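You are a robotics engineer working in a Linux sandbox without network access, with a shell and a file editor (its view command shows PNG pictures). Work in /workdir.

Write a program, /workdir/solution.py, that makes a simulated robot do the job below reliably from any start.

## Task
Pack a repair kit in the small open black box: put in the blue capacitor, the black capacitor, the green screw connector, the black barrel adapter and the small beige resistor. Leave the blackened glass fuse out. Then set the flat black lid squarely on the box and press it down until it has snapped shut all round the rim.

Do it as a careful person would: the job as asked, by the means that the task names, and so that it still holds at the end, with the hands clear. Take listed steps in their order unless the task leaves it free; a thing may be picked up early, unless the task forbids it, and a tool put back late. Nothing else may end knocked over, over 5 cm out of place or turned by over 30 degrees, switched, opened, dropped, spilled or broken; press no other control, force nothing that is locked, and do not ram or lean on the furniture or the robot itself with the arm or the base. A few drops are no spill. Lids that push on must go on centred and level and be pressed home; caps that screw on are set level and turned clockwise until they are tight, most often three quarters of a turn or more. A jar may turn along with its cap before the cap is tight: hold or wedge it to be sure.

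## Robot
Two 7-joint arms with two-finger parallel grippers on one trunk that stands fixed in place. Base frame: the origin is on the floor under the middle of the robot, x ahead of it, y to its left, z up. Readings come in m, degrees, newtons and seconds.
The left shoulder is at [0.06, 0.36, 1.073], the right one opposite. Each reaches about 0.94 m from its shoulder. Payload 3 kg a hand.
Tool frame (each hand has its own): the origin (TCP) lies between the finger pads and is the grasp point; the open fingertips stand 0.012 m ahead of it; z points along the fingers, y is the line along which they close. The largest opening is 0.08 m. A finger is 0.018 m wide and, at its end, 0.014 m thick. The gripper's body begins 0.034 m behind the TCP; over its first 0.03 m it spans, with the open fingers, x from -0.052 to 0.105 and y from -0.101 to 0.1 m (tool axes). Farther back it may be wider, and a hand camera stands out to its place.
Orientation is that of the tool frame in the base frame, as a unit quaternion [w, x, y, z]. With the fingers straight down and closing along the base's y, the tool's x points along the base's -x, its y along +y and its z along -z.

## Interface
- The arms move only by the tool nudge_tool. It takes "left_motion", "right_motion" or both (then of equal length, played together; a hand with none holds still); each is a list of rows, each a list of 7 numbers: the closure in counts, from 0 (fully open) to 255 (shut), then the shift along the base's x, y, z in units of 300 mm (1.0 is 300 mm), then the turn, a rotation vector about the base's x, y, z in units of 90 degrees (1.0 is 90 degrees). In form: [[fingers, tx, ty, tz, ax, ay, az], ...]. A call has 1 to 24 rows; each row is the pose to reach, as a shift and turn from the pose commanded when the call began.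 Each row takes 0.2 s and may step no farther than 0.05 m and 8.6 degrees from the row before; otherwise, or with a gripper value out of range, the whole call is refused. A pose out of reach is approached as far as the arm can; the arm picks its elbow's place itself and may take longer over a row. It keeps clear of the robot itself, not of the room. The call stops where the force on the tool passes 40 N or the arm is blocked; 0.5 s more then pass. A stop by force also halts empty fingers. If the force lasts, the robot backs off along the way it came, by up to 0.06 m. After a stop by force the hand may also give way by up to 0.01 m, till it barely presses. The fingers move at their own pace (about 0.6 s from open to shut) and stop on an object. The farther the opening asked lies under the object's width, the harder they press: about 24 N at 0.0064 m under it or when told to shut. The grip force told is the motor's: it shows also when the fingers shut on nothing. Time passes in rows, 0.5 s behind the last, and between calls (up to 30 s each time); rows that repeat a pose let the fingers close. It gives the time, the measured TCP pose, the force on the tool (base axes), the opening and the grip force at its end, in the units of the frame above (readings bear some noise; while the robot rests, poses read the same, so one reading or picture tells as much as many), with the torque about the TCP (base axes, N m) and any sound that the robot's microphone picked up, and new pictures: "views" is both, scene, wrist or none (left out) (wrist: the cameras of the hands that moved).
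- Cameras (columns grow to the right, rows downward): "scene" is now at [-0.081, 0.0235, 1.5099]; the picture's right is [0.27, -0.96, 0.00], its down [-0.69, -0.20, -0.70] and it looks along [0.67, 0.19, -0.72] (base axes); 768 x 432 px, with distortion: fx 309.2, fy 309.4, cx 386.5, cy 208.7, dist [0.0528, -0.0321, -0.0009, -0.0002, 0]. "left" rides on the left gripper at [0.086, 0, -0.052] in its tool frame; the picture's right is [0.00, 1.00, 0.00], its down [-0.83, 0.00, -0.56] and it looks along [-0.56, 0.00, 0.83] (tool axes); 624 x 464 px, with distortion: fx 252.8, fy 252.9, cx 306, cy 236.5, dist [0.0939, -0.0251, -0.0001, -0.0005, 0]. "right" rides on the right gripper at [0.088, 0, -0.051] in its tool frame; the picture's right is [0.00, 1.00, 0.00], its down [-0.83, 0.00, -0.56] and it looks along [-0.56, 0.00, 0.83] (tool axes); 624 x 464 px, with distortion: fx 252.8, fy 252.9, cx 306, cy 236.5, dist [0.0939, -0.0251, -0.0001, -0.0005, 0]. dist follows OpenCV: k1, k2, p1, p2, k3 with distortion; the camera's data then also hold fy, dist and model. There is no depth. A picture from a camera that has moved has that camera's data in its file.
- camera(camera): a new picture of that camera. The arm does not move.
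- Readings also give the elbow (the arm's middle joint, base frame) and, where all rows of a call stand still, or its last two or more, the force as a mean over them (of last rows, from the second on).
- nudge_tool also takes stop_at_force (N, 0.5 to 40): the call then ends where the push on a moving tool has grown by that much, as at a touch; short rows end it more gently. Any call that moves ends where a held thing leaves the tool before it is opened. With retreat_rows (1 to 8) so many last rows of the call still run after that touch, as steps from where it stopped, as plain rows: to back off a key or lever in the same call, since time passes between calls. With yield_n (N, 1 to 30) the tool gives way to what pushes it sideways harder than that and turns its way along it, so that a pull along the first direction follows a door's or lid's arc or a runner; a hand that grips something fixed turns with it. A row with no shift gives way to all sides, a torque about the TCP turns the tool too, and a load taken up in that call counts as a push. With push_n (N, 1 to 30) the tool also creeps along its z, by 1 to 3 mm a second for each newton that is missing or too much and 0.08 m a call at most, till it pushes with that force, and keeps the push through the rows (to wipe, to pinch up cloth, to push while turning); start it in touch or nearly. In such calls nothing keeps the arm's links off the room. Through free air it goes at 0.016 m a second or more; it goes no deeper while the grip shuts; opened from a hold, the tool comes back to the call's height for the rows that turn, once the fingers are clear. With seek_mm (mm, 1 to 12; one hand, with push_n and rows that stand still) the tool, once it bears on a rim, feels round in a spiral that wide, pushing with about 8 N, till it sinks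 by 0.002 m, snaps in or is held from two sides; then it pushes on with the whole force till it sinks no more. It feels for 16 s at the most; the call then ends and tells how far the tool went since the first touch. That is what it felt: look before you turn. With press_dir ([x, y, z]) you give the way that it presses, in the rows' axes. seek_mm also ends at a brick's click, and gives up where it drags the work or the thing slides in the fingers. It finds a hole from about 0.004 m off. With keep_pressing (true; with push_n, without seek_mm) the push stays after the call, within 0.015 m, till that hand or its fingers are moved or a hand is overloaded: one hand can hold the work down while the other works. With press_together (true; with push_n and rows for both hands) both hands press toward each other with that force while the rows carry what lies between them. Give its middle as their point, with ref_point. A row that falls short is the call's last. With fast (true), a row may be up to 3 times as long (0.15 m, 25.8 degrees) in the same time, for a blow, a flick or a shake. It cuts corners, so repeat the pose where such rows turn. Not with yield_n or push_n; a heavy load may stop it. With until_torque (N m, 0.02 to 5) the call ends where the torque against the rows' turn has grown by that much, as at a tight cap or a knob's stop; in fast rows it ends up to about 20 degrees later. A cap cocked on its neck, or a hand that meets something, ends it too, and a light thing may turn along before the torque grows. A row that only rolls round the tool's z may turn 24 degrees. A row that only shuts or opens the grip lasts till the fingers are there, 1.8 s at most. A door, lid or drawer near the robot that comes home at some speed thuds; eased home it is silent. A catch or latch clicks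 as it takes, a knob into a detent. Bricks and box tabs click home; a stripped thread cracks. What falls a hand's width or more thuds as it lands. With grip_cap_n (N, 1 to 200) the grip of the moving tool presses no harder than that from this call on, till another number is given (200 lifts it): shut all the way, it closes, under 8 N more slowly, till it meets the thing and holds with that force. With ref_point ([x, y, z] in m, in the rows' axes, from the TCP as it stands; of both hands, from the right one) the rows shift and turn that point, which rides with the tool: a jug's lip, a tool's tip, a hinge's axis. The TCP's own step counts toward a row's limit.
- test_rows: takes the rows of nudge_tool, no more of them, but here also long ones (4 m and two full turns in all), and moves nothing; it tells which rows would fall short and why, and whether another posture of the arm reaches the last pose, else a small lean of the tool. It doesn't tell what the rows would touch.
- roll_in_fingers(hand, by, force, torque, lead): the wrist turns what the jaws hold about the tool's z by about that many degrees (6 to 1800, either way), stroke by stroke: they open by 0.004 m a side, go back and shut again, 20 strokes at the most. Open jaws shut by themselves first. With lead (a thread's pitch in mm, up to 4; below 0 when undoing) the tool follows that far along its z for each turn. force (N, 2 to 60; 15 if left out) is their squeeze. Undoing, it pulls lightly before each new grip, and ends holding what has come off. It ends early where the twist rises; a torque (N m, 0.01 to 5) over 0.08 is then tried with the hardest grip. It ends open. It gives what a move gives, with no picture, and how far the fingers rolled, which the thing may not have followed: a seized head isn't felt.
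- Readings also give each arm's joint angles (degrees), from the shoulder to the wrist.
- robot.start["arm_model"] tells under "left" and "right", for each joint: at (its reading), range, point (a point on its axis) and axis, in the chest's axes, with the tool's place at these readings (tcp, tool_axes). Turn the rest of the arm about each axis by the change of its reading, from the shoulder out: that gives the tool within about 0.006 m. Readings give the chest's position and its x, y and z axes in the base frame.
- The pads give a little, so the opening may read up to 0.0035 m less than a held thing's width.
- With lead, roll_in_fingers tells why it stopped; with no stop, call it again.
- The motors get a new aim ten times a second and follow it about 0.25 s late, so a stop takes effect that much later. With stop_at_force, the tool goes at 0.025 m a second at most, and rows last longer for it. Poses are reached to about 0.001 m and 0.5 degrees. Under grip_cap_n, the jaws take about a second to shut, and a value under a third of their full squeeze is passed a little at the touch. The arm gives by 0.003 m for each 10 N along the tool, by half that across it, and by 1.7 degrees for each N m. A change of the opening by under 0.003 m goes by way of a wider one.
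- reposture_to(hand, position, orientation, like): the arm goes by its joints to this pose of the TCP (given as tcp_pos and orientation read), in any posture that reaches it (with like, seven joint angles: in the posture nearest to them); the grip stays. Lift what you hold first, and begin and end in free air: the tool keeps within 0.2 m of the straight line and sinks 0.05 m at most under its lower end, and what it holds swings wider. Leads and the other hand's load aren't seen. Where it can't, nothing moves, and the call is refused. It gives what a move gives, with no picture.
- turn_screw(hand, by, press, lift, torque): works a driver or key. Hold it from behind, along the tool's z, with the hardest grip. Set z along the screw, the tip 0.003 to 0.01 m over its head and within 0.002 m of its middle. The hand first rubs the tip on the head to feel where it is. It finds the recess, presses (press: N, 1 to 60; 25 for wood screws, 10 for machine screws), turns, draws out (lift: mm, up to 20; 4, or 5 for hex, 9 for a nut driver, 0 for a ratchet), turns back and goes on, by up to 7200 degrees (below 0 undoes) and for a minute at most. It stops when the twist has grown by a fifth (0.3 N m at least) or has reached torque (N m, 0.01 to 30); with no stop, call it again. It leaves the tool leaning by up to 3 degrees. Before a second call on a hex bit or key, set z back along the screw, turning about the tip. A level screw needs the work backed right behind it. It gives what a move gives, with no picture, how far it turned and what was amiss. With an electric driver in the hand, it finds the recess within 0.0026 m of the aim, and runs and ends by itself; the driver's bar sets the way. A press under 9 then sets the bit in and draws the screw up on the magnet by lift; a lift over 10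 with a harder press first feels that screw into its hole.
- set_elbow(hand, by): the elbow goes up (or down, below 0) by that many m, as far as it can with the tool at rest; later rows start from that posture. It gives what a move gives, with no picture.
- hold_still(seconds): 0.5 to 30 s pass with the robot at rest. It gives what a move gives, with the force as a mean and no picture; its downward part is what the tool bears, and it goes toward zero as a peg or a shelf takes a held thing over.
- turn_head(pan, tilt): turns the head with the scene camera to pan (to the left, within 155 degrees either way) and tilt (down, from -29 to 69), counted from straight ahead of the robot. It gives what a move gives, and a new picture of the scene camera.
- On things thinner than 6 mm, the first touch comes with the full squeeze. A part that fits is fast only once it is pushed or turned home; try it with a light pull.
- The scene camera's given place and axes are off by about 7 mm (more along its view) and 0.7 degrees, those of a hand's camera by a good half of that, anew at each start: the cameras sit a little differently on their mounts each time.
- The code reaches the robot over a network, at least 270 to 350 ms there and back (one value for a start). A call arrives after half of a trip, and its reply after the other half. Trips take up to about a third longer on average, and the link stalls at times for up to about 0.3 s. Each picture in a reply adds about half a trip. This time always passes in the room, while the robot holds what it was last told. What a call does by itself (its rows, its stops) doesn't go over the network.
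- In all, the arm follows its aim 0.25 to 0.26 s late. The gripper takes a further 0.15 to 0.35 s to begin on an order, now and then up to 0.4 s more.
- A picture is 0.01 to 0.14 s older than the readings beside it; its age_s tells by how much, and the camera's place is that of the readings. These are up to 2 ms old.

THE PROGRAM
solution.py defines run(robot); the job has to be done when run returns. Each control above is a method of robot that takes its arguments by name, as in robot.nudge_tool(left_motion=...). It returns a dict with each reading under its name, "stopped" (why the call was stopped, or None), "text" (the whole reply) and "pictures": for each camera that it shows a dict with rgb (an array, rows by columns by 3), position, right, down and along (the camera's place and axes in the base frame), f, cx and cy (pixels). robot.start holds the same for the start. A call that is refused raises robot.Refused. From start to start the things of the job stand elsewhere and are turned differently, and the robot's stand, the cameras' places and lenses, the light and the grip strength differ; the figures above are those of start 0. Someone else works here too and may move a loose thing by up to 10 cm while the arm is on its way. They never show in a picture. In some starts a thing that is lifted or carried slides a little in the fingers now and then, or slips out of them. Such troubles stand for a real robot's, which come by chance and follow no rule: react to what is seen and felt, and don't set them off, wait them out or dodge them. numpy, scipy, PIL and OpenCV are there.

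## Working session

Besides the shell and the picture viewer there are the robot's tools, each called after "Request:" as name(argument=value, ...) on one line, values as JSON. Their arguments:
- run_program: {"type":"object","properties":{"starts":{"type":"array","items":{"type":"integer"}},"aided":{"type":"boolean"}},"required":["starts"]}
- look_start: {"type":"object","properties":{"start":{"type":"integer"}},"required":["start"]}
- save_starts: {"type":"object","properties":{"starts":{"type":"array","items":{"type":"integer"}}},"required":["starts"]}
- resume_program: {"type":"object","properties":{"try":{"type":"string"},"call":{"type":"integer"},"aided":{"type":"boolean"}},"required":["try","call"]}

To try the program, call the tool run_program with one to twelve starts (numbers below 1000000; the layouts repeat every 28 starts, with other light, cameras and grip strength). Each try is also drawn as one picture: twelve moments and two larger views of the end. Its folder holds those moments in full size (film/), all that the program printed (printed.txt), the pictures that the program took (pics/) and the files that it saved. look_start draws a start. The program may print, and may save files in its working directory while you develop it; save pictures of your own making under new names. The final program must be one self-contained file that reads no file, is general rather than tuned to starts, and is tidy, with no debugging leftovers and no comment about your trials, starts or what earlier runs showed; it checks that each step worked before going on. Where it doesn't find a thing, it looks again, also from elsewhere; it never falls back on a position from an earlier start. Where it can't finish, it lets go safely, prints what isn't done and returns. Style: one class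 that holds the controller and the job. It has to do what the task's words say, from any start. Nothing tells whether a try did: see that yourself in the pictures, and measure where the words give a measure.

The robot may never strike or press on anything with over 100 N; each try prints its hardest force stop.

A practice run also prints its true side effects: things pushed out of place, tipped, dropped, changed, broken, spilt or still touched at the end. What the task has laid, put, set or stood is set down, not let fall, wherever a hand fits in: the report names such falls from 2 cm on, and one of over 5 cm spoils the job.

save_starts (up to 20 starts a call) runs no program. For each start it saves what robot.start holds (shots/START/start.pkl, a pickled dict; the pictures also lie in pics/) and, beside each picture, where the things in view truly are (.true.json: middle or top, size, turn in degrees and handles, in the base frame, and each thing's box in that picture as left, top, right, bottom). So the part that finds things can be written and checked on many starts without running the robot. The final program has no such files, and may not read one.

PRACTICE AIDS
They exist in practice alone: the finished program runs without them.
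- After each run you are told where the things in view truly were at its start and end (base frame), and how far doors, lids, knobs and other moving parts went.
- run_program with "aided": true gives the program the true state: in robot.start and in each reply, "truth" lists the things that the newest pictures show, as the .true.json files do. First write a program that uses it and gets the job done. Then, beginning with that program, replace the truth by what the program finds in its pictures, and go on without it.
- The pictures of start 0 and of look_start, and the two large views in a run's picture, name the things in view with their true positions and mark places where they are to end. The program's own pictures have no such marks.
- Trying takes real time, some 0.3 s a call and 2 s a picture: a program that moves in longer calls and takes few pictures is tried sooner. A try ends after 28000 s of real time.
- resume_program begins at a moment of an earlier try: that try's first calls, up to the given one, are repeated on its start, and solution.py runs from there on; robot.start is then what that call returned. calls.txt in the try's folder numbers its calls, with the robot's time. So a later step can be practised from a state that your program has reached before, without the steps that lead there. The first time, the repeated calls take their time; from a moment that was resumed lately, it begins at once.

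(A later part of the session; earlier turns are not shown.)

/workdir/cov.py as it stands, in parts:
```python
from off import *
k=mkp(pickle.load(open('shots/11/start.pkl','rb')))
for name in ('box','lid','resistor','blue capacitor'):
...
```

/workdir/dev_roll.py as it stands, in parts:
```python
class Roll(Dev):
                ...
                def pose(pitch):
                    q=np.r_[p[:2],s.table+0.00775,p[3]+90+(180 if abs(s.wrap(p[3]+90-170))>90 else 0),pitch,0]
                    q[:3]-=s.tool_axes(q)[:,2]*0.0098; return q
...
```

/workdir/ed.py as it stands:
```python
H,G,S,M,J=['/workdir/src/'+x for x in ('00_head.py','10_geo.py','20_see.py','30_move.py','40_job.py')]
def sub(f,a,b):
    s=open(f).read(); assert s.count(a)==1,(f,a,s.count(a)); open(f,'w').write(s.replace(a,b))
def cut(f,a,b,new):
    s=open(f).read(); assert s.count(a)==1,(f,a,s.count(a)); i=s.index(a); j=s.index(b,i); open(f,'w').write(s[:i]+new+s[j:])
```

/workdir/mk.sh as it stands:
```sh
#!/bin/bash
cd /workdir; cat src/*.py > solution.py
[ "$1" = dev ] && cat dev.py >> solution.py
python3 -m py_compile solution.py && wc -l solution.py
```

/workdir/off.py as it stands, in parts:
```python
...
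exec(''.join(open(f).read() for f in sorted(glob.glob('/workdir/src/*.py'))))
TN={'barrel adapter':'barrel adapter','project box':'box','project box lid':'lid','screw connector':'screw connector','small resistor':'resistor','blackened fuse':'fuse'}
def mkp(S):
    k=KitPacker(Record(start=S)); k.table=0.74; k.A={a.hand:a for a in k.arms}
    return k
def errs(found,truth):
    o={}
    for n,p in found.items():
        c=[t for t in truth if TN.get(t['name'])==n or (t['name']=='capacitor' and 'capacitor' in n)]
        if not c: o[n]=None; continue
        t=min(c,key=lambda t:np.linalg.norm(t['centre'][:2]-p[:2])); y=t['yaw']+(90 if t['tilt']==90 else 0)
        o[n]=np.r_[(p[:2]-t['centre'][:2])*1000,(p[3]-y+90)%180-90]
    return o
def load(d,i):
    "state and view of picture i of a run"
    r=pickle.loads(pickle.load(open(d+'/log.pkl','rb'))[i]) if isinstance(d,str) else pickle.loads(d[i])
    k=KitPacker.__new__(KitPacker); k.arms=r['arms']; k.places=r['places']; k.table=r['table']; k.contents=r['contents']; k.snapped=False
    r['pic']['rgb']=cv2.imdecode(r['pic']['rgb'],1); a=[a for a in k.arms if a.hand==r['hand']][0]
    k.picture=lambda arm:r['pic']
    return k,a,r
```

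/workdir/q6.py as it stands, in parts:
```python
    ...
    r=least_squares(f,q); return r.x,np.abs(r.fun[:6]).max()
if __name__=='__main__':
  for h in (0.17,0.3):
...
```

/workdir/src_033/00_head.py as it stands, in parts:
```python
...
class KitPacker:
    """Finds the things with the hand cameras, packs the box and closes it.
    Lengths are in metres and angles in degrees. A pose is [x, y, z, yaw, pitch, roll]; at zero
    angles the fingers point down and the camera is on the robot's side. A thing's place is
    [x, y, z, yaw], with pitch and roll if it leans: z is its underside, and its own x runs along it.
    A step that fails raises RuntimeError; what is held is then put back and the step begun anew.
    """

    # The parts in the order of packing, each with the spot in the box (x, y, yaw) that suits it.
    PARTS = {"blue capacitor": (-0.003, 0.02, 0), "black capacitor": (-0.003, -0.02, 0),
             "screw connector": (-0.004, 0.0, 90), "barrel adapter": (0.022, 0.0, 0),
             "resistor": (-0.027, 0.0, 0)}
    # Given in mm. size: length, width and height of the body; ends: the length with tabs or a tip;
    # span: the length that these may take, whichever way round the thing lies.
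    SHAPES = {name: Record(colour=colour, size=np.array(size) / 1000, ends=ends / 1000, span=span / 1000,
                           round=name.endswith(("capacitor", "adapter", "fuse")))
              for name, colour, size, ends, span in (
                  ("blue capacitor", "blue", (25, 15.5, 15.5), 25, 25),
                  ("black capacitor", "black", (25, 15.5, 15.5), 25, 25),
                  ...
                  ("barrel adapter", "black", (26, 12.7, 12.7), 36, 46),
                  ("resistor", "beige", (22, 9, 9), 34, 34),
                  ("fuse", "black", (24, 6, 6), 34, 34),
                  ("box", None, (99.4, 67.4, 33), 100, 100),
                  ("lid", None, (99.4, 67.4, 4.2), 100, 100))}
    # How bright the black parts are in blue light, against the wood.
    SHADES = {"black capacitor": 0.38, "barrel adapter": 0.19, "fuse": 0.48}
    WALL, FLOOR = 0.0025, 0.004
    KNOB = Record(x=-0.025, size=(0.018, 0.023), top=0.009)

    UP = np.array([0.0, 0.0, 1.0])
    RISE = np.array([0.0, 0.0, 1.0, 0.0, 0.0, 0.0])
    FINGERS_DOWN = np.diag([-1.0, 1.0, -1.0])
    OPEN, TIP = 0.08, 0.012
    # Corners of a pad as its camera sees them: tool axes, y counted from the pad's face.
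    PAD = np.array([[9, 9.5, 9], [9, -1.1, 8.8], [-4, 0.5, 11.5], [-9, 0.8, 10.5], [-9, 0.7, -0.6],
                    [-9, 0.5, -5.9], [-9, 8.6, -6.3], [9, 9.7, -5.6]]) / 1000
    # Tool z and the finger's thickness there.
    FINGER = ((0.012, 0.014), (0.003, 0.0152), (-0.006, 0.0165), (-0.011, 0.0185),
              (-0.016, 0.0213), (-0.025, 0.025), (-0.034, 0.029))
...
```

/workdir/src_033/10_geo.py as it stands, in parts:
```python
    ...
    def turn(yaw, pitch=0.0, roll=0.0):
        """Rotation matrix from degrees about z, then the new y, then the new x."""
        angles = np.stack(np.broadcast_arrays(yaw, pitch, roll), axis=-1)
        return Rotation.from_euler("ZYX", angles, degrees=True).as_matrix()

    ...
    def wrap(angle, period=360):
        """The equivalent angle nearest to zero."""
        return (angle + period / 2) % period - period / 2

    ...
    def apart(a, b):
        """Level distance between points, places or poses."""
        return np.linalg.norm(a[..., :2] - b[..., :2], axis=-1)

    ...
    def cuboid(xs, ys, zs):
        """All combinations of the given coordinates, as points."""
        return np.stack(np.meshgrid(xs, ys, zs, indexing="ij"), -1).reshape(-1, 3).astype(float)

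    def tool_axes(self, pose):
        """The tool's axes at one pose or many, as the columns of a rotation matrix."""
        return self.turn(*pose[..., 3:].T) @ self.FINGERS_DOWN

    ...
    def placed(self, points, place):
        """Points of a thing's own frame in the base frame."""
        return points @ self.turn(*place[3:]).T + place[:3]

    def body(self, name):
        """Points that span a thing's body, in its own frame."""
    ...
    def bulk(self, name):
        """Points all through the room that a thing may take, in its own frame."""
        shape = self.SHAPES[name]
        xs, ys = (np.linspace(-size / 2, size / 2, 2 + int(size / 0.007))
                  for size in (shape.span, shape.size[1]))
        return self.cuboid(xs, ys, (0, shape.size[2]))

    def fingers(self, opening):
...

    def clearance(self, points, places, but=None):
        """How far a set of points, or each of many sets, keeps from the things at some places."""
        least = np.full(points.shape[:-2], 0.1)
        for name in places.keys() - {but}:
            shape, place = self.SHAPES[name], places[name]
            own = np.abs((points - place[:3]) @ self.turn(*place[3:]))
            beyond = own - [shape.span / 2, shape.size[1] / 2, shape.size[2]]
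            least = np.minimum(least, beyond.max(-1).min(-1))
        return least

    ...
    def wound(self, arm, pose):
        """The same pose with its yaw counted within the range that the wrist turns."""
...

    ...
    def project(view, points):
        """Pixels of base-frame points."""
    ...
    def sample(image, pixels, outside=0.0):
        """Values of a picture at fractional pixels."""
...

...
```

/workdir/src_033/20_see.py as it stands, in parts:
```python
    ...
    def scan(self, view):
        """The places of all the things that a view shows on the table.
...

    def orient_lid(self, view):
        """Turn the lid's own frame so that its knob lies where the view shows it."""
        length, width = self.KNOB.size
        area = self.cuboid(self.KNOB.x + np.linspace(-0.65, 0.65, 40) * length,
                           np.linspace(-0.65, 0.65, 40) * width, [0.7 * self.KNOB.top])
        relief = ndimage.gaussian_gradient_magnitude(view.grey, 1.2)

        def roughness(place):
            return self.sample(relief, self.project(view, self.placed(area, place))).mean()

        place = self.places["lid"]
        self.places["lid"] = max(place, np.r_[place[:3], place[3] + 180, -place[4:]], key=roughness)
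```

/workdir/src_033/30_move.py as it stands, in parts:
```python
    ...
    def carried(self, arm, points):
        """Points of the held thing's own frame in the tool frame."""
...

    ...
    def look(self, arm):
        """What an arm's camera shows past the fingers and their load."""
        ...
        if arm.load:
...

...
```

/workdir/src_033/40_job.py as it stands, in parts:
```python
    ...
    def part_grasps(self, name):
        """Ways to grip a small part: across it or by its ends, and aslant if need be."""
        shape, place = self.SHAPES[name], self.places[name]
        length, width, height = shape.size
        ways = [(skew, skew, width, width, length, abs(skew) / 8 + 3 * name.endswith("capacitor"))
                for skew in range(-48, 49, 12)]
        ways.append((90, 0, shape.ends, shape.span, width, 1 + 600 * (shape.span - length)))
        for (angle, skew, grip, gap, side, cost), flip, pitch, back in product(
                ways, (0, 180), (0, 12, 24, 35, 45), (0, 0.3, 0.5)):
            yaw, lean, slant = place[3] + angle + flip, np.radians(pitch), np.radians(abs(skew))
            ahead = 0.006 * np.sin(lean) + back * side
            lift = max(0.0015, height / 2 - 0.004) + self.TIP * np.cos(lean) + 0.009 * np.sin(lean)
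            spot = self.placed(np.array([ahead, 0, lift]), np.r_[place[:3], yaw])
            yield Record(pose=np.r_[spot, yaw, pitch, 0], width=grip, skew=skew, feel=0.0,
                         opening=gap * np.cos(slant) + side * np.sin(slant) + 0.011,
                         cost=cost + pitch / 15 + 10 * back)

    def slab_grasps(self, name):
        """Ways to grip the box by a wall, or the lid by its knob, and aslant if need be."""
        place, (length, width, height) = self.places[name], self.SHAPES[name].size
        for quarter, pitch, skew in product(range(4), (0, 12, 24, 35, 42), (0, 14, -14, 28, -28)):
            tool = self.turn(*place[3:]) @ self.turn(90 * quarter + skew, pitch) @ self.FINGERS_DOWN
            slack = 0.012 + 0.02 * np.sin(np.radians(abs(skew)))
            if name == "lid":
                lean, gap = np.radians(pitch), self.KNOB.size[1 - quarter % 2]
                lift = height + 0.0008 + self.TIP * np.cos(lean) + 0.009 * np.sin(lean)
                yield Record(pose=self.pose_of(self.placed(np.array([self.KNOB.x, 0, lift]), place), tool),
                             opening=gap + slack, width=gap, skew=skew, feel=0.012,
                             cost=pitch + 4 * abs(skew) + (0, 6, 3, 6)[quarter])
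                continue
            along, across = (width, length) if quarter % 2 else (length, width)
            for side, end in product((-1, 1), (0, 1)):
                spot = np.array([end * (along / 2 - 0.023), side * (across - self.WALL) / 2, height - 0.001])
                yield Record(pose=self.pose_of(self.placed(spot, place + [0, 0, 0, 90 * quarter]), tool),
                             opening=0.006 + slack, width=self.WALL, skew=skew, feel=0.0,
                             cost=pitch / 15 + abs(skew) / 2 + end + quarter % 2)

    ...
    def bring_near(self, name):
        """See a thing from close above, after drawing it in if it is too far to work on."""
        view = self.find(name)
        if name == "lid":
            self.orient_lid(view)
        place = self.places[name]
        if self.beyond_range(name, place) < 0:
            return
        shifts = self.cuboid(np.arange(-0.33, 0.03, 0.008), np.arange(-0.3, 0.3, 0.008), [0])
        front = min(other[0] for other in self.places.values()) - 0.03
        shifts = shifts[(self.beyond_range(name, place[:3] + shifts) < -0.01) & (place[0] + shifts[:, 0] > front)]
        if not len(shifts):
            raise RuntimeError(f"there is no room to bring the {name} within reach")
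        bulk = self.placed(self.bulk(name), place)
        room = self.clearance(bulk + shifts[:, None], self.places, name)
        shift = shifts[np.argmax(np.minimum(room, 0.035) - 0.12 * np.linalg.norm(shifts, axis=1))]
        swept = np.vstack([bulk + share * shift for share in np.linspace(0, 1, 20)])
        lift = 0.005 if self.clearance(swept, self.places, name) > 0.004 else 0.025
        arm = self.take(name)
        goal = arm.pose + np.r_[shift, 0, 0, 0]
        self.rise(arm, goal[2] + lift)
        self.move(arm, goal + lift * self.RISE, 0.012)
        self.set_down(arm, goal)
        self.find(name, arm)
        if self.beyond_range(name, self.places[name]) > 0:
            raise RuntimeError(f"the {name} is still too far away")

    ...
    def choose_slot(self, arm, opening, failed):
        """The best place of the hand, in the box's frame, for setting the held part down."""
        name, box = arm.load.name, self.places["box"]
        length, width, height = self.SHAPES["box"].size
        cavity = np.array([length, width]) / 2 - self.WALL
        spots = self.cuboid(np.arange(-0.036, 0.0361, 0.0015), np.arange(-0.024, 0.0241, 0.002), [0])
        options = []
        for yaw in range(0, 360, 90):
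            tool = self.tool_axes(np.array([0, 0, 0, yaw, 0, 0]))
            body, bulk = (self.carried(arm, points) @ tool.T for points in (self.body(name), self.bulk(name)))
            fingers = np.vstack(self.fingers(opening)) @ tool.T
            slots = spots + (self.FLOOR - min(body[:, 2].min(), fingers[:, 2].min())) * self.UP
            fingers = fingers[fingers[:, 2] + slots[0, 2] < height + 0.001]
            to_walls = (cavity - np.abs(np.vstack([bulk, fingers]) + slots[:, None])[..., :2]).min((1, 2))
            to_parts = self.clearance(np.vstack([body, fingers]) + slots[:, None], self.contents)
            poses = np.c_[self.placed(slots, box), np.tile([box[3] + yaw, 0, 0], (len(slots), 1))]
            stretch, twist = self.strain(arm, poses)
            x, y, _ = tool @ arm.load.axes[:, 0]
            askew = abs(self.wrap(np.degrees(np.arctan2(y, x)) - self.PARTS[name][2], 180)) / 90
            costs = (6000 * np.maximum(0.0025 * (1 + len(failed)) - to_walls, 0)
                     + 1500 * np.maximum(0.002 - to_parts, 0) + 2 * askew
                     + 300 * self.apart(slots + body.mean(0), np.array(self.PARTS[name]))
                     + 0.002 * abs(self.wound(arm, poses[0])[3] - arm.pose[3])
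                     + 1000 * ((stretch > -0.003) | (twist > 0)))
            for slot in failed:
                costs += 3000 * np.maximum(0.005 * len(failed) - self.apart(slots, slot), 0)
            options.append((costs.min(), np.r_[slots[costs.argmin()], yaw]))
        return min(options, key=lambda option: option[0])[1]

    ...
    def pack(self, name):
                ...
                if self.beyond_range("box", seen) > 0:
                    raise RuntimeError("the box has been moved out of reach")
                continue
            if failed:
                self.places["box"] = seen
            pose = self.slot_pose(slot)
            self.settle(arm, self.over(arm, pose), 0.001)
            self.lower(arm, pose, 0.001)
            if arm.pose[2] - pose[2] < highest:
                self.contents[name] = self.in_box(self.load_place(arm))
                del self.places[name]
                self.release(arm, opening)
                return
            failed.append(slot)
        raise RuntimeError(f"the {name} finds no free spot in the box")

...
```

```bash
cd /workdir && cat > simpack.py <<'E'
from off import *
import collections, multiprocessing as mp
S0=pickle.load(open('shots/11/start.pkl','rb'))
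CELL=0.0007; NX,NY=181,141
GX,GY=np.meshgrid((np.arange(NX)-NX//2)*CELL,(np.arange(NY)-NY//2)*CELL,indexing='ij')
def solid(name,tip):
    "dense surface points in own frame"
    sh=KitPacker.SHAPES[name]; L,W,Hh=sh.size; st=0.0006
    def cyl(x0,x1,r,zc):
        a=np.arange(0,2*np.pi,st/r); return np.array([[x,r*np.cos(t),zc+r*np.sin(t)] for x in np.arange(x0,x1+1e-6,st) for t in a])
    def box(x0,x1,w,z0,z1): return KitPacker.cuboid(np.arange(x0,x1+1e-6,st),np.arange(-w/2,w/2+1e-6,st),(z0,z1))
    if name=='barrel adapter': P=np.vstack([cyl(-L/2,L/2,W/2,W/2),cyl(L/2,L/2+0.01,0.00275,W/2)])
    elif sh.round: P=cyl(-L/2,L/2,W/2,W/2)
    elif name=='resistor': P=np.vstack([box(-L/2,L/2,W,0,Hh),box(-0.017,0.017,0.005,0.004,0.005)])
    else: P=box(-L/2,L/2,W,0,Hh)
    return P*[tip,1,1]
SOL={(n,t):solid(n,t) for n in KitPacker.PARTS for t in (1,-1)}
def idx(P): return np.clip(np.round(P[:,0]/CELL).astype(int)+NX//2,0,NX-1),np.clip(np.round(P[:,1]/CELL).astype(int)+NY//2,0,NY-1)
def need(Hm,P): return (Hm[idx(P)]-P[:,2]).max()
def fing(op):
    zs=np.arange(0.012,-0.034,-0.002); F=np.array(KitPacker.FINGER)
    one=np.vstack([KitPacker.cuboid(np.linspace(-0.009,0.009,13),op/2+np.linspace(0,np.interp(-z,-F[:,0],F[:,1])-0.0005,12),[z]) for z in zs])
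    return np.vstack([one,one*[1,-1,1]])
def trial(seed):
    rng=np.random.default_rng(seed); k=mkp(S0); k.places={'box':np.array([0.66,0,0.74,rng.uniform(-180,180)])}
    Hm=np.where((abs(GX)<0.0472)&(abs(GY)<0.0312),0.004,0.033); out=[]; Hs=Hm.copy(); wall=Hm>0.02
    err=np.r_[rng.normal(0,0.0006,2),0]
    for name in k.PARTS:
        sh=k.SHAPES[name]; tip=rng.choice([1,-1]); arm=k.arms[rng.integers(2)]; done=False; tries=0
        for attempt in range(10):
            place=np.array([0.72,0.15*arm.side,0.74,rng.uniform(-180,180)]); k.places[name]=place
            gs=list(k.part_grasps(name)); ends=('capacitor' in name and rng.random()<0.85) or (name=='screw connector' and rng.random()<0.25)
            pitch=rng.choice([0,12,24,35],p=[.7,.12,.1,.08]); skew=0 if ends or rng.random()<0.9 else rng.choice([12,-24])
            g=min([g for g in gs if g.pose[4]==pitch and g.skew==skew and (g.width>sh.size[1]+1e-4)==bool(ends)],key=lambda g:g.cost)
            tool=k.tool_axes(g.pose); arm.pose=k.wound(arm,g.pose)
            arm.load=Record(name=name,grasp=g,origin=(place[:3]-g.pose[:3])@tool,axes=tool.T@k.turn(g.skew)@k.turn(place[3]))
            inhand=k.carried(arm,SOL[name,tip])+[rng.normal(0,0.0008),0,0]
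            if rng.random()<SLIP:
                p=np.array([rng.uniform(-.025,.025),rng.uniform(-.012,.012),0,rng.uniform(0,180)]); k.contents[name]=np.r_[p[:2]+rng.normal(0,0.01,2),0.004,p[3]+rng.normal(0,20)]; done=True; stop=0
                best=None
                for _ in range(25):
                    q=p+np.r_[rng.normal(0,0.008,2),0,rng.normal(0,25)]; c=need(Hm,k.placed(SOL[name,tip],q))+0.2*np.linalg.norm(q[:2]-p[:2])
                    if best is None or c<best[0]: best=c,q
                p=best[1]; break
            opening=g.width+0.004; failed=[]
            for _ in range(NTRY):
                slot=k.choose_slot(arm,opening,failed); tries+=1
                T=k.tool_axes(np.array([0,0,0,slot[3],0,0])); at=slot[:3]+err+np.r_[rng.normal(0,0.0006,2),0]
                stop=need(Hm,np.vstack([inhand,fing(g.width)])@T.T+at)+rng.normal(0,0.0005)
                if stop<LIMIT(k,name,slot,failed):
                    o=T@arm.load.origin+at; x,y,_=T@arm.load.axes[:,0]; c=T@k.carried(arm,np.array([0,0,sh.size[2]/2]))+at
                    p=np.array([c[0],c[1],0,np.degrees(np.arctan2(y,x))]); k.contents[name]=np.r_[o[:2]-at[:2]+slot[:2],0.004,p[3]]; done=True; break
                failed.append(slot)
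            if done: break
        if not done: out.append((name,tries,None,None)); return out,99
        del k.places[name]
        P0=SOL[name,tip]
        if sh.round:
            roll=rng.normal(0,0.002) if rng.random()>ROLL else rng.uniform(-0.025,0.025); way=np.r_[k.turn(p[3])[:,1],0]*np.sign(roll)*0.001
            for _ in range(int(abs(roll)*1000)):
                if need(Hm,k.placed(P0,p+way))>need(Hm,k.placed(P0,p))+0.0003: break
                p=p+way
        best=None
        for t in range(-40,41,4):
            for dx,dy in ((0,0),(.0012,0),(-.0012,0),(0,.0012),(0,-.0012)):
                P=k.placed(P0-[0,0,sh.size[2]/2],np.r_[p+[dx,dy,0,0],t,0]); z=need(Hm,P)
                if best is None or z<best[0]-1e-5: best=z,P
        z,P=best; np.maximum.at(Hm,idx(P),P[:,2]+z); Hm=np.where(wall,Hm,ndimage.grey_closing(np.where(wall,0.004,Hm),2))
        out.append((name,tries,round(stop*1000),round((z-sh.size[2]/2-0.004)*1000)))
    return out,Hm[~wall].max()*1000
def report(label,n=200):
    with mp.Pool() as pool: R=pool.map(trial,range(n))
    tr=np.array([sum(o[1] for o in r[0]) for r in R]); top=np.array([r[1] for r in R])
    st=np.array([[o[2] for o in r[0]] for r in R if r[1]<99]); up=np.array([[o[3] for o in r[0]] for r in R if r[1]<99])
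    print(label,'fail',(top==99).sum(),'too high',((top>33)&(top<99)).sum(),'top>30',((top>30)&(top<99)).sum(),'tries mean %.2f >9:%d'%(tr[top<99].mean(),(tr>9).sum()),'stop>8',(st>8).sum(0),'rest>8',(up>8).sum(0))
    return R
SLIP,ROLL,NTRY=0.02,0.2,4
LIMIT=lambda k,name,slot,failed:min(0.029-k.SHAPES[name].size[2],0.017)
if __name__=='__main__':
    t=time.time(); R=report('now'); print(time.time()-t)
    for r in R:
        if r[1]>33: print(r)
    KitPacker.PARTS['screw connector']=(-0.036,0,0); report('C')
E
nproc; OMP_NUM_THREADS=1 OPENBLAS_NUM_THREADS=1 timeout 570 python3 simpack.py
```

```text
2
now fail 2 too high 13 top>30 60 tries mean 6.53 >9:21 stop>8 [  0   4 132  60  61] rest>8 [ 0  1 69 20 23]
227.12043046951294
([('blue capacitor', 1, 0, 0), ('black capacitor', 1, 0, 0), ('screw connector', 1, 16, 15), ('barrel adapter', 40, None, None)], 99)
([('blue capacitor', 1, -1, 0), ('black capacitor', 1, 0, 0), ('screw connector', 0, 0, 14), ('barrel adapter', 1, 10, 16), ('resistor', 0, 0, 0)], np.float64(39.13496085556372))
([('blue capacitor', 1, -1, 0), ('black capacitor', 1, 12, 9), ('screw connector', 1, 16, 15), ('barrel adapter', 13, 9, 7), ('resistor', 17, 15, 4)], np.float64(33.851896933927534))
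([('blue capacitor', 1, 1, 0), ('black capacitor', 1, 0, 0), ('screw connector', 1, 16, 15), ('barrel adapter', 1, 12, 7), ('resistor', 13, 8, 5)], np.float64(33.851896933927534))
([('blue capacitor', 1, 0, 0), ('black capacitor', 1, -1, 0), ('screw connector', 1, 16, 15), ('barrel adapter', 1, 0, 0), ('resistor', 1, 0, 0)], np.float64(33.323556461559306))
([('blue capacitor', 1, 0, 0), ('black capacitor', 1, 6, 0), ('screw connector', 1, 16, 15), ('barrel adapter', 17, 16, 7), ('resistor', 1, 12, 5)], np.float64(34.22622521259586))
([('blue capacitor', 0, 0, 0), ('black capacitor', 1, -1, 0), ('screw connector', 1, 6, 0), ('barrel adapter', 1, 15, 11), ('resistor', 1, 15, 10)], np.float64(37.620833988201845))
([('blue capacitor', 1, 1, 0), ('black capacitor', 1, 0, 0), ('screw connector', 1, 14, 0), ('barrel adapter', 1, 16, 14), ('resistor', 1, 8, 0)], np.float64(35.628352796813665))
([('blue capacitor', 1, 0, 0), ('black capacitor', 1, -1, 0), ('screw connector', 1, 15, 15), ('barrel adapter', 1, 16, 7), ('resistor', 1, 0, 0)], np.float64(33.851896933927534))
([('blue capacitor', 1, 0, 0), ('black capacitor', 1, 0, 0), ('screw connector', 1, 14, 12), ('barrel adapter', 1, 7, 7), ('resistor', 5, 4, 4)], np.float64(33.851896933927534))
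([('blue capacitor', 1, -1, 0), ('black capacitor', 1, 0, 0), ('screw connector', 1, 15, 10), ('barrel adapter', 40, None, None)], 99)
([('blue capacitor', 1, 0, 0), ('black capacitor', 1, 10, 4), ('screw connector', 1, 12, 14), ('barrel adapter', 29, 10, 7), ('resistor', 0, 0, 0)], np.float64(33.851896933927534))
([('blue capacitor', 1, 1, 0), ('black capacitor', 4, 0, 0), ('screw connector', 1, 15, 14), ('barrel adapter', 1, 14, 15), ('resistor', 1, 11, 7)], np.float64(34.2912276808498))
([('blue capacitor', 1, -1, 0), ('black capacitor', 1, -1, 0), ('screw connector', 1, 16, 15), ('barrel adapter', 5, 7, 7), ('resistor', 2, 13, 8)], np.float64(33.711933010427))
([('blue capacitor', 1, 1, 0), ('black capacitor', 1, 0, 0), ('screw connector', 1, 16, 15), ('barrel adapter', 1, 16, 8), ('resistor', 1, 8, 8)], np.float64(33.210725259370214))
C fail 6 too high 11 top>30 40 tries mean 5.34 >9:11 stop>8 [  0   3  26  46 177] rest>8 [  0   0  10  16 153]
```

```bash
cd /workdir && python3 - <<'E'
s=open('simpack.py').read()
s=s.replace("out.append((name,tries,None,None))","out.append((name[:7],tries,None,None,int(pitch),int(ends)))")
s=s.replace("out.append((name,tries,round(stop*1000),round((z-sh.size[2]/2-0.004)*1000)))","out.append((name[:7],tries,round(stop*1000),round((z-sh.size[2]/2-0.004)*1000),'p%d%s @%d,%d,%d'%(pitch,'E'*int(ends),p[0]*1000,p[1]*1000,p[3]%180)))")
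s=s[:s.index("if __name__")]
open('simpack.py','w').write(s)
E
cat > sp1.py <<'E'
import simpack as Z
from simpack import *
KitPacker.PARTS['screw connector']=(-0.036,0,0); R=report('C',150)
for r in R:
    if r[1]>33: print(' | '.join(' '.join(map(str,o)) for o in r[0]),round(r[1]))
E
OMP_NUM_THREADS=1 OPENBLAS_NUM_THREADS=1 timeout 570 python3 sp1.py; grep -h " grasp " runs/02[568]*/trace.txt | python3 -c "
import sys,re,ast,collections
C=collections.Counter()
for l in sys.stdin:
    m=re.match(r'\d+ grasp (.*) (left|right) (\[.*\]) skew (\S+) open \S+ w (\S+)',l); C[m.group(1),ast.literal_eval(m.group(3))[4],m.group(4),m.group(5)]+=1
for k in sorted(C):
    if k[0] not in('box','lid'): print(k,C[k])"
```

```text
C fail 5 too high 8 top>30 31 tries mean 5.33 >9:9 stop>8 [  0   3  19  35 130] rest>8 [  0   0   8  14 118]
blue ca 1 0 0 p0E @-3,19,0 | black c 1 0 0 p0 @-4,-16,89 | screw c 1 16 15 p0E @-2,0,179 | barrel  40 None None 12 0 99
blue ca 1 -1 0 p0E @-2,15,0 | black c 1 0 0 p0E @-4,-9,180 | screw c 0 0 14 p24 @2,0,14 | barrel  1 10 16 p35 @21,0,0 | resisto 0 0 0 p0 @-27,-8,50 39
blue ca 1 -1 0 p0E @-2,-6,179 | black c 1 12 9 p0E @-2,-18,179 | screw c 1 16 15 p0E @-12,0,0 | barrel  1 13 6 p0 @21,0,0 | resisto 40 None None 0 0 99
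blue ca 1 1 0 p0E @-3,16,180 | black c 1 0 0 p0 @-3,-16,89 | screw c 1 16 15 p0E @-3,0,180 | barrel  1 12 7 p24 @21,0,0 | resisto 13 8 5 p35 @-26,0,180 34
blue ca 1 0 0 p0E @-1,0,0 | black c 1 6 0 p24E @-2,-20,0 | screw c 1 0 0 p0 @-33,0,0 | barrel  1 16 7 p0 @21,-1,0 | resisto 1 11 11 p0 @-27,0,180 34
blue ca 1 0 0 p12E @-4,5,179 | black c 1 -1 0 p0E @-3,-11,179 | screw c 1 16 15 p0E @-12,-1,0 | barrel  1 11 8 p12 @20,0,0 | resisto 40 None None 0 0 99
blue ca 0 0 0 p0E @8,6,95 | black c 1 -1 0 p0E @-2,-15,180 | screw c 1 0 0 p24 @-34,1,0 | barrel  1 15 11 p12 @18,4,0 | resisto 1 12 11 p0 @-27,0,0 38
blue ca 1 0 0 p0E @-3,0,0 | black c 5 -1 0 p0E @-3,-18,0 | screw c 1 0 0 p0 @-34,0,180 | barrel  1 15 7 p0 @20,-2,0 | resisto 1 12 11 p0 @-27,0,0 34
blue ca 1 1 0 p0 @16,15,89 | black c 1 0 0 p0E @-2,-19,0 | screw c 1 0 0 p0 @-33,0,0 | barrel  1 16 14 p0 @21,3,0 | resisto 1 12 11 p0 @-25,0,0 36
blue ca 1 0 0 p0E @-3,17,0 | black c 1 0 0 p0E @-3,-8,180 | screw c 1 14 12 p0E @-12,2,179 | barrel  1 4 6 p24 @20,0,0 | resisto 5 14 18 p35 @-27,0,0 37
blue ca 1 0 0 p0E @-3,17,179 | black c 1 1 0 p0E @-3,-4,179 | screw c 1 15 15 p0E @-12,0,180 | barrel  1 15 0 p0 @21,-1,0 | resisto 40 None None 24 0 99
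blue ca 1 0 0 p35E @-4,19,180 | black c 1 0 0 p0E @-3,2,179 | screw c 1 16 15 p0E @-13,2,180 | barrel  1 15 8 p0 @19,-1,0 | resisto 40 None None 0 0 99
blue ca 1 1 0 p0E @-4,-2,180 | black c 4 0 0 p0E @23,1,176 | screw c 1 0 0 p0 @-33,0,0 | barrel  1 14 15 p35 @20,0,89 | resisto 1 11 11 p0 @-26,0,0 34
('barrel adapter', 0.0, '0', '0.0127') 29
('black capacitor', 0.0, '0', '0.025') 19
('black capacitor', 12.0, '0', '0.0155') 1
('black capacitor', 12.0, '0', '0.025') 8
('black capacitor', 24.0, '0', '0.025') 2
('blue capacitor', 0.0, '0', '0.0155') 1
('blue capacitor', 0.0, '0', '0.025') 28
('resistor', 0.0, '0', '0.009') 23
('resistor', 35.0, '0', '0.009') 2
('resistor', 45.0, '0', '0.009') 3
('screw connector', 0.0, '0', '0.01') 23
('screw connector', 0.0, '0', '0.016') 1
('screw connector', 12.0, '-12', '0.01') 1
('screw connector', 12.0, '0', '0.01') 1
('screw connector', 24.0, '0', '0.01') 3
('screw connector', 35.0, '0', '0.01') 1
```

```bash
cd /workdir && python3 - <<'E'
s=open('simpack.py').read()
s=s.replace("rng.random()<0.85) or (name=='screw connector' and rng.random()<0.25)","rng.random()<0.93) or (name=='screw connector' and rng.random()<0.05)")
s=s.replace("pitch=rng.choice([0,12,24,35],p=[.7,.12,.1,.08])","pitch=rng.choice([0,12,24,35,45],p=[.92,.04,.02,.01,.01] if 'adapter' in name else [.75,.08,.07,.06,.04])")
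s=s.replace("rng.normal(0,0.002) if","rng.normal(0,0.0012) if").replace("SLIP,ROLL,NTRY=0.02,0.2,4","SLIP,ROLL,NTRY=0.01,0.12,4")
s=s.replace("    return R\n","""    for r in R:
        if r[1]>34.5 and show: print('   ',' | '.join(' '.join(map(str,o)) for o in r[0]),round(r[1]))
    return R
""").replace("def report(label,n=200)","def report(label,n=200,show=True)")
open('simpack.py','w').write(s)
E
cat > sp1.py <<'E'
import simpack as Z
from simpack import *
report('now',200)
E
OMP_NUM_THREADS=1 OPENBLAS_NUM_THREADS=1 timeout 570 python3 sp1.py
python3 - <<'E'
import sys; sys.path.insert(0,'/workdir')
from ed import *
sub(G,'''    def clearance(self, points, places, but=None):
        """How far a set of points, or each of many sets, keeps from the things at some places."""
''','''    def clearance(self, points, places, but=None, rolled=0.0):
        """How far a set of points, or each of many sets, keeps from things that may have rolled so far."""
''')
sub(G,"beyond = own - [shape.span / 2, shape.size[1] / 2, shape.size[2]]","beyond = own - [shape.span / 2, shape.size[1] / 2 + rolled * shape.round, shape.size[2]]")
sub(J,"np.arange(-0.024, 0.0241, 0.002), [0])","np.arange(-0.024, 0.0241, 0.0015), [0])")
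sub(J,"self.clearance(np.vstack([body, fingers]) + slots[:, None], self.contents)","self.clearance(np.vstack([body, fingers]) + slots[:, None], self.contents,\n                                      rolled=0.03 * bool(failed))")
E
cat > sp2.py <<'E'
import simpack as Z
from simpack import *
Z.LIMIT=lambda k,name,slot,failed:min(0.029-k.SHAPES[name].size[2],0.017,0.008+0.002*len(failed) if abs(slot[0])<0.014 else 1)
report('fallback',200)
E
OMP_NUM_THREADS=1 OPENBLAS_NUM_THREADS=1 timeout 300 python3 sp2.py
```

```text
now fail 2 too high 7 top>30 40 tries mean 6.05 >9:10 stop>8 [ 0  4 96 53 41] rest>8 [ 0  1 43 19 16]
    blue ca 1 -1 0 p0E @-2,17,0 | black c 1 0 0 p0E @-4,-9,180 | screw c 0 0 4 p24 @11,3,97 | barrel  1 13 16 p12 @19,0,0 | resisto 0 0 0 p0 @-27,-8,50 36
    blue ca 1 0 0 p0E @-3,16,0 | black c 1 -1 0 p24 @-4,-14,89 | screw c 1 15 15 p0E @-3,0,179 | barrel  40 None None 0 0 99
    blue ca 0 0 0 p0E @9,6,95 | black c 1 -1 0 p0E @-2,-16,180 | screw c 1 5 0 p24 @-16,5,89 | barrel  1 15 10 p0 @20,2,180 | resisto 1 15 10 p0 @-23,0,0 37
    blue ca 1 1 0 p0 @16,15,89 | black c 1 0 0 p0E @-2,-18,0 | screw c 1 14 0 p0 @-3,-1,89 | barrel  1 16 14 p0 @21,2,0 | resisto 1 8 0 p0 @-25,0,0 36
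    blue ca 1 -1 0 p24 @-5,12,89 | black c 1 0 0 p0E @-2,-17,0 | screw c 1 15 10 p12 @-3,-3,89 | barrel  40 None None 0 0 99
    blue ca 1 0 0 p0E @-3,14,179 | black c 0 0 0 p0E @16,-7,110 | screw c 1 0 0 p0 @-26,0,180 | barrel  1 15 15 p0 @17,1,0 | resisto 1 12 11 p0 @-26,-1,0 35
```

```bash
cd /workdir && time OMP_NUM_THREADS=1 OPENBLAS_NUM_THREADS=1 timeout 570 python3 sp2.py
```

```text
fallback fail 9 too high 7 top>30 20 tries mean 8.14 >9:43 stop>8 [ 0  0 17 51 51] rest>8 [ 0  0  5 15 42]
    blue ca 1 0 0 p0E @-3,20,0 | black c 1 0 0 p12 @-2,-15,89 | screw c 12 14 12 p0 @7,-11,89 | barrel  40 None None 12 0 99
    blue ca 1 0 0 p0 @-4,15,89 | black c 1 0 0 p12E @-4,-18,0 | screw c 4 14 11 p0 @6,10,89 | barrel  40 None None 0 0 99
    blue ca 1 -1 0 p0E @-2,-4,179 | black c 4 8 0 p0E @-4,12,179 | screw c 40 None None 0 0 99
    blue ca 1 -1 0 p0 @0,14,89 | black c 1 0 0 p35E @-1,-19,0 | screw c 4 13 12 p0 @9,9,89 | barrel  40 None None 0 0 99
    blue ca 1 0 0 p12 @-3,15,89 | black c 1 0 0 p12E @-4,-17,179 | screw c 24 13 9 p0 @8,9,89 | barrel  12 14 11 p12 @-12,0,89 | resisto 40 None None 0 0 99
    blue ca 1 0 0 p12E @-4,16,179 | black c 1 -1 0 p0E @-3,0,179 | screw c 40 None None 0 0 99
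    blue ca 1 -1 0 p45 @-1,12,90 | black c 1 0 0 p0E @-2,-20,0 | screw c 8 13 6 p12 @10,-5,89 | barrel  40 None None 0 0 99
    blue ca 0 0 0 p0E @9,6,95 | black c 1 -1 0 p0E @-2,-18,180 | screw c 1 6 0 p24 @-14,3,89 | barrel  1 15 10 p0 @20,2,180 | resisto 1 12 6 p0 @-27,0,0 37
    blue ca 1 1 0 p0 @16,14,89 | black c 1 0 0 p0E @-2,-19,0 | screw c 5 8 0 p35 @-3,2,89 | barrel  1 15 13 p0 @21,0,0 | resisto 1 0 0 p0 @-26,0,0 35
    blue ca 1 1 0 p0E @-4,-1,180 | black c 1 1 0 p0E @-3,-20,179 | screw c 40 None None 0 0 99
    blue ca 1 0 0 p0E @-4,3,180 | black c 1 1 6 p35 @-5,-13,89 | screw c 40 None None 0 0 99
real	5m50.379s
user	10m34.993s
sys	0m55.615s
```

```bash
cd /workdir && cp src_033/*.py src/ && python3 - <<'E'
import sys; sys.path.insert(0,'/workdir')
from ed import *
sub(J,"np.arange(-0.024, 0.0241, 0.002), [0])","np.arange(-0.024, 0.0241, 0.0015), [0])")
sub(J,"0.0025 * (1 + len(failed)) - to_walls","0.0025 - to_walls")
E
cat > sp2.py <<'E'
import simpack as Z
from simpack import *
KitPacker.PARTS['screw connector']=(-0.036,0,0)
report('C2',200)
E
time OMP_NUM_THREADS=1 OPENBLAS_NUM_THREADS=1 timeout 570 python3 sp2.py
```

```text
C2 fail 1 too high 9 top>30 29 tries mean 5.07 >9:2 stop>8 [  0   2   4  45 188] rest>8 [  0   0   3  13 188]
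    blue ca 1 0 0 p0E @-3,18,0 | black c 1 -1 0 p24 @-4,-13,89 | screw c 1 15 15 p0E @-3,0,179 | barrel  40 None None 0 0 99
    blue ca 0 0 0 p0E @9,6,95 | black c 1 -1 0 p0E @-2,-18,180 | screw c 1 0 0 p24 @-34,1,0 | barrel  1 15 10 p0 @20,2,180 | resisto 1 12 11 p0 @-27,0,0 37
    blue ca 1 1 0 p0 @16,14,89 | black c 1 0 0 p0E @-2,-19,0 | screw c 1 0 0 p0 @-33,0,0 | barrel  1 16 14 p0 @21,2,0 | resisto 1 12 11 p0 @-25,0,0 36
real	3m9.074s
user	5m28.628s
sys	0m28.449s
```

```bash
cd /workdir && cp src_033/*.py src/ && python3 - <<'E'
import sys; sys.path.insert(0,'/workdir')
from ed import *
sub(J,"np.arange(-0.024, 0.0241, 0.002), [0])","np.arange(-0.024, 0.0241, 0.0015), [0])")
sub(J,"0.0025 * (1 + len(failed)) - to_walls","0.0025 * max(len(failed), 1) - to_walls")
sub(J,'''        options = []
        for yaw in range(0, 360, 90):
''','''        suited, options = np.array(self.PARTS[name]), []
        if failed:
            suited[0] = np.copysign(cavity[0], suited[0])
        for yaw in range(0, 360, 90):
''')
sub(J,"- self.PARTS[name][2], 180))","- suited[2], 180))")
sub(J,"self.apart(slots + body.mean(0), np.array(self.PARTS[name]))","self.apart(slots + body.mean(0), suited)")
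E
cat > sp2.py <<'E'
import simpack as Z
from simpack import *
Z.LIMIT=lambda k,name,slot,failed:0.006 if not failed and abs(slot[0])<0.012 else min(0.029-k.SHAPES[name].size[2],0.017)
report('A+C',200)
E
time OMP_NUM_THREADS=1 OPENBLAS_NUM_THREADS=1 timeout 570 python3 sp2.py
```

```text
A+C fail 0 too high 11 top>30 24 tries mean 5.45 >9:1 stop>8 [ 0  1  3 40 98] rest>8 [ 0  0  3 14 98]
    blue ca 1 0 0 p0E @-1,0,0 | black c 1 4 0 p24E @-2,-19,0 | screw c 2 0 0 p0 @-32,0,0 | barrel  1 11 8 p12 @20,0,0 | resisto 1 12 11 p0 @-26,0,0 35
    blue ca 0 0 0 p0E @9,6,95 | black c 1 -1 0 p0E @-2,-18,180 | screw c 1 6 0 p24 @-14,3,89 | barrel  1 15 10 p0 @20,2,180 | resisto 1 12 6 p0 @-27,0,0 37
    blue ca 1 0 0 p0E @-3,2,0 | black c 2 1 0 p12 @-32,-1,0 | screw c 0 0 0 p0 @6,19,56 | barrel  1 15 11 p0 @16,-1,0 | resisto 1 15 15 p24 @-27,0,0 38
    blue ca 1 1 0 p0 @16,14,89 | black c 1 0 0 p0E @-2,-19,0 | screw c 2 -1 0 p0 @-33,0,0 | barrel  1 15 14 p0 @21,2,0 | resisto 1 11 11 p0 @-26,0,0 36
real	3m0.255s
user	5m25.660s
sys	0m28.697s
```

```bash
cd /workdir && cat > tip.py <<'E'
from off import *
out=[]
for d in sorted(glob.glob('runs/02[0-9]_*')+glob.glob('runs/01[5-9]_*')):
    try: L=pickle.load(open(d+'/log.pkl','rb'))
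    except Exception: continue
    for i in range(len(L)):
        r=pickle.loads(L[i]); p=r['places'].get('barrel adapter')
        if p is None or np.linalg.norm(r['pic']['position'][:2]-p[:2])>0.03 or r['pic']['position'][2]>0.93 or r['pic']['along'][2]>-0.97: continue
        try:
            k,a,r=load(L,i); v=k.look(a); f=k.scan(v)
        except Exception as e: continue
        if 'barrel adapter' not in f: continue
        p=f['barrel adapter']; relief=ndimage.gaussian_gradient_magnitude(v.grey,1.2)
        area=k.cuboid(np.linspace(0.017,0.024,40),np.linspace(-0.004,0.004,40),[0.0063])
        m=[k.sample(relief,k.project(v,k.placed(area,p+[0,0,0,f]))).mean() for f in (0,180)]
        y=k.wrap(p[3]+180*np.argmax(m)); out.append((round(max(m)/min(m),2),round(y),d[5:],i))
print(len(out)); print(sorted(out)[:25]); print([o for o in out if abs(o[1]+90)>15])
E
timeout 570 python3 tip.py
```

```text
44
[(np.float32(1.57), -90, '026_start20', 18), (np.float32(1.67), -90, '025_start3', 15), (np.float32(1.79), -90, '025_start6', 176), (np.float32(1.82), -90, '026_start6', 15), (np.float32(1.91), -90, '028_start26', 17), (np.float32(2.03), -90, '015_start4', 18), (np.float32(2.2), -90, '026_start12', 20), (np.float32(2.2), -90, '028_start62', 16), (np.float32(2.37), -90, '023_start13', 17), (np.float32(2.43), -90, '017_start24', 15), (np.float32(2.51), -90, '028_start27', 18), (np.float32(2.56), -90, '026_start17', 20), (np.float32(2.56), -90, '028_start25', 15), (np.float32(2.63), -90, '026_start17', 15), (np.float32(2.67), -90, '025_start8', 15), (np.float32(2.73), -90, '026_start21', 17), (np.float32(2.78), -90, '026_start15', 18), (np.float32(2.87), -90, '023_start0', 17), (np.float32(2.88), -90, '026_start14', 15), (np.float32(2.94), -90, '023_start7', 178), (np.float32(2.95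), -90, '023_start19', 15), (np.float32(3.03), -90, '015_start1', 34), (np.float32(3.09), -90, '025_start5', 17), (np.float32(3.1), -90, '028_start63', 17), (np.float32(3.14), -90, '028_start38', 17)]
[]
```

```bash
cd /workdir && python3 - <<'E'
import sys; sys.path.insert(0,'/workdir')
from ed import *
sub(H,'''"screw connector": (-0.004, 0.0, 90), "barrel adapter": (0.022, 0.0, 0),''','''"screw connector": (-0.001, 0.0, 90), "barrel adapter": (0.032, 0.0, 0),''')
sub(H,'''    KNOB = Record(x=-0.025, size=(0.018, 0.023), top=0.009)
''','''    KNOB = Record(x=-0.025, size=(0.018, 0.023), top=0.009)
    # What tells a thing's ends apart: x, z, length and width of a patch round the knob or the tip.
    MARKS = {"lid": (-0.025, 0.0063, 0.0234, 0.03), "barrel adapter": (0.0205, 0.0063, 0.007, 0.008)}
''')
sub(G,'''        xs, ys = (np.linspace(-size / 2, size / 2, 2 + int(size / 0.007))
                  for size in (shape.span, shape.size[1]))
        return self.cuboid(xs, ys, (0, shape.size[2]))
''','''        xs, ys = (np.linspace(-size / 2, size / 2, 2 + int(size / 0.007))
                  for size in (shape.ends, shape.size[1]))
        return self.cuboid(xs + (shape.span - shape.ends) / 2, ys, (0, shape.size[2]))
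''')
cut(S,'    def orient_lid(self, view):','        relief =','''    def orient(self, name, view):
        """Turn a thing's own frame so that its mark lies where the view shows it."""
        x, z, length, width = self.MARKS[name]
        span = np.linspace(-0.5, 0.5, 40)
        area = self.cuboid(x + span * length, span * width, [z])
''')
sub(S,'''        place = self.places["lid"]
        self.places["lid"] = max(''','''        place = self.places[name]
        self.places[name] = max(''')
s=open(J).read()+open(M).read()
import re
for f in (J,M):
    s=open(f).read()
    s=s.replace('''        if name == "lid":
            self.orient_lid(view)
''','''        if name in self.MARKS:
            self.orient(name, view)
''').replace("self.orient_lid(view)",'self.orient("lid", view)')
    open(f,'w').write(s)
sub(J,'''        """The best place of the hand, in the box's frame, for setting the held part down."""
''','''        """The best place of the hand, in the box's frame, for setting the held part down.

        Once a spot has proved to be blocked, one nearer to an end of the box is preferred.
        """
''')
sub(J,'''            if arm.pose[2] - pose[2] < highest:
''','''            in_the_way = abs(slot[0]) < 0.012 and not failed  # a heap in the middle would bar the fingers
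            if arm.pose[2] - pose[2] < (0.006 if in_the_way else highest):
''')
s=open('/workdir/simpack.py').read()
s=s.replace("tip=rng.choice([1,-1])","tip=1")
open('/workdir/simpack.py','w').write(s)
E
grep -n "orient" src/*.py; ./mk.sh; time OMP_NUM_THREADS=1 OPENBLAS_NUM_THREADS=1 timeout 570 python3 sp2.py
```

```text
src/20_see.py:189:    def orient(self, name, view):
src/30_move.py:20:                tool = Rotation.from_quat(np.roll(reply[f"{arm.hand}_orientation"], -1)).as_matrix()
src/30_move.py:120:            self.call("reposture_to", hand=arm.hand, position=spot.tolist(), orientation=[0, 0, 1, 0], like=arm.rest)
src/40_job.py:126:            self.orient(name, view)
src/40_job.py:293:        self.orient("lid", view)
1146 solution.py
A+C fail 0 too high 4 top>30 12 tries mean 5.69 >9:3 stop>8 [ 0  0  9 29 88] rest>8 [ 0  0  5 10 84]
    blue ca 1 0 0 p0E @-2,0,0 | black c 1 0 0 p0E @-1,-20,180 | screw c 2 15 15 p0E @-11,-1,0 | barrel  2 6 5 p12 @25,-1,0 | resisto 21 16 20 p35 @-27,0,0 39
real	3m5.479s
user	5m19.948s
sys	0m28.053s
```

```bash
cd /workdir && python3 - <<'E'
import sys; sys.path.insert(0,'/workdir')
from ed import *
sub(J,'''        ways = [(skew, skew, width, width, length, abs(skew) / 8 + 3 * name.endswith("capacitor"))
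                for skew in range(-48, 49, 12)]
        ways.append((90, 0, shape.ends, shape.span, width, 1 + 600 * (shape.span - length)))
''','''        across, endwise = (3, 1) if name.endswith("capacitor") else (0, 4)
        ways = [(skew, skew, width, width, length, across + abs(skew) / 8) for skew in range(-48, 49, 12)]
        ways.append((90, 0, shape.ends, shape.span, width, endwise + 350 * (shape.span - length)))
''')
E
./mk.sh dev
```

```text
1202 solution.py
```

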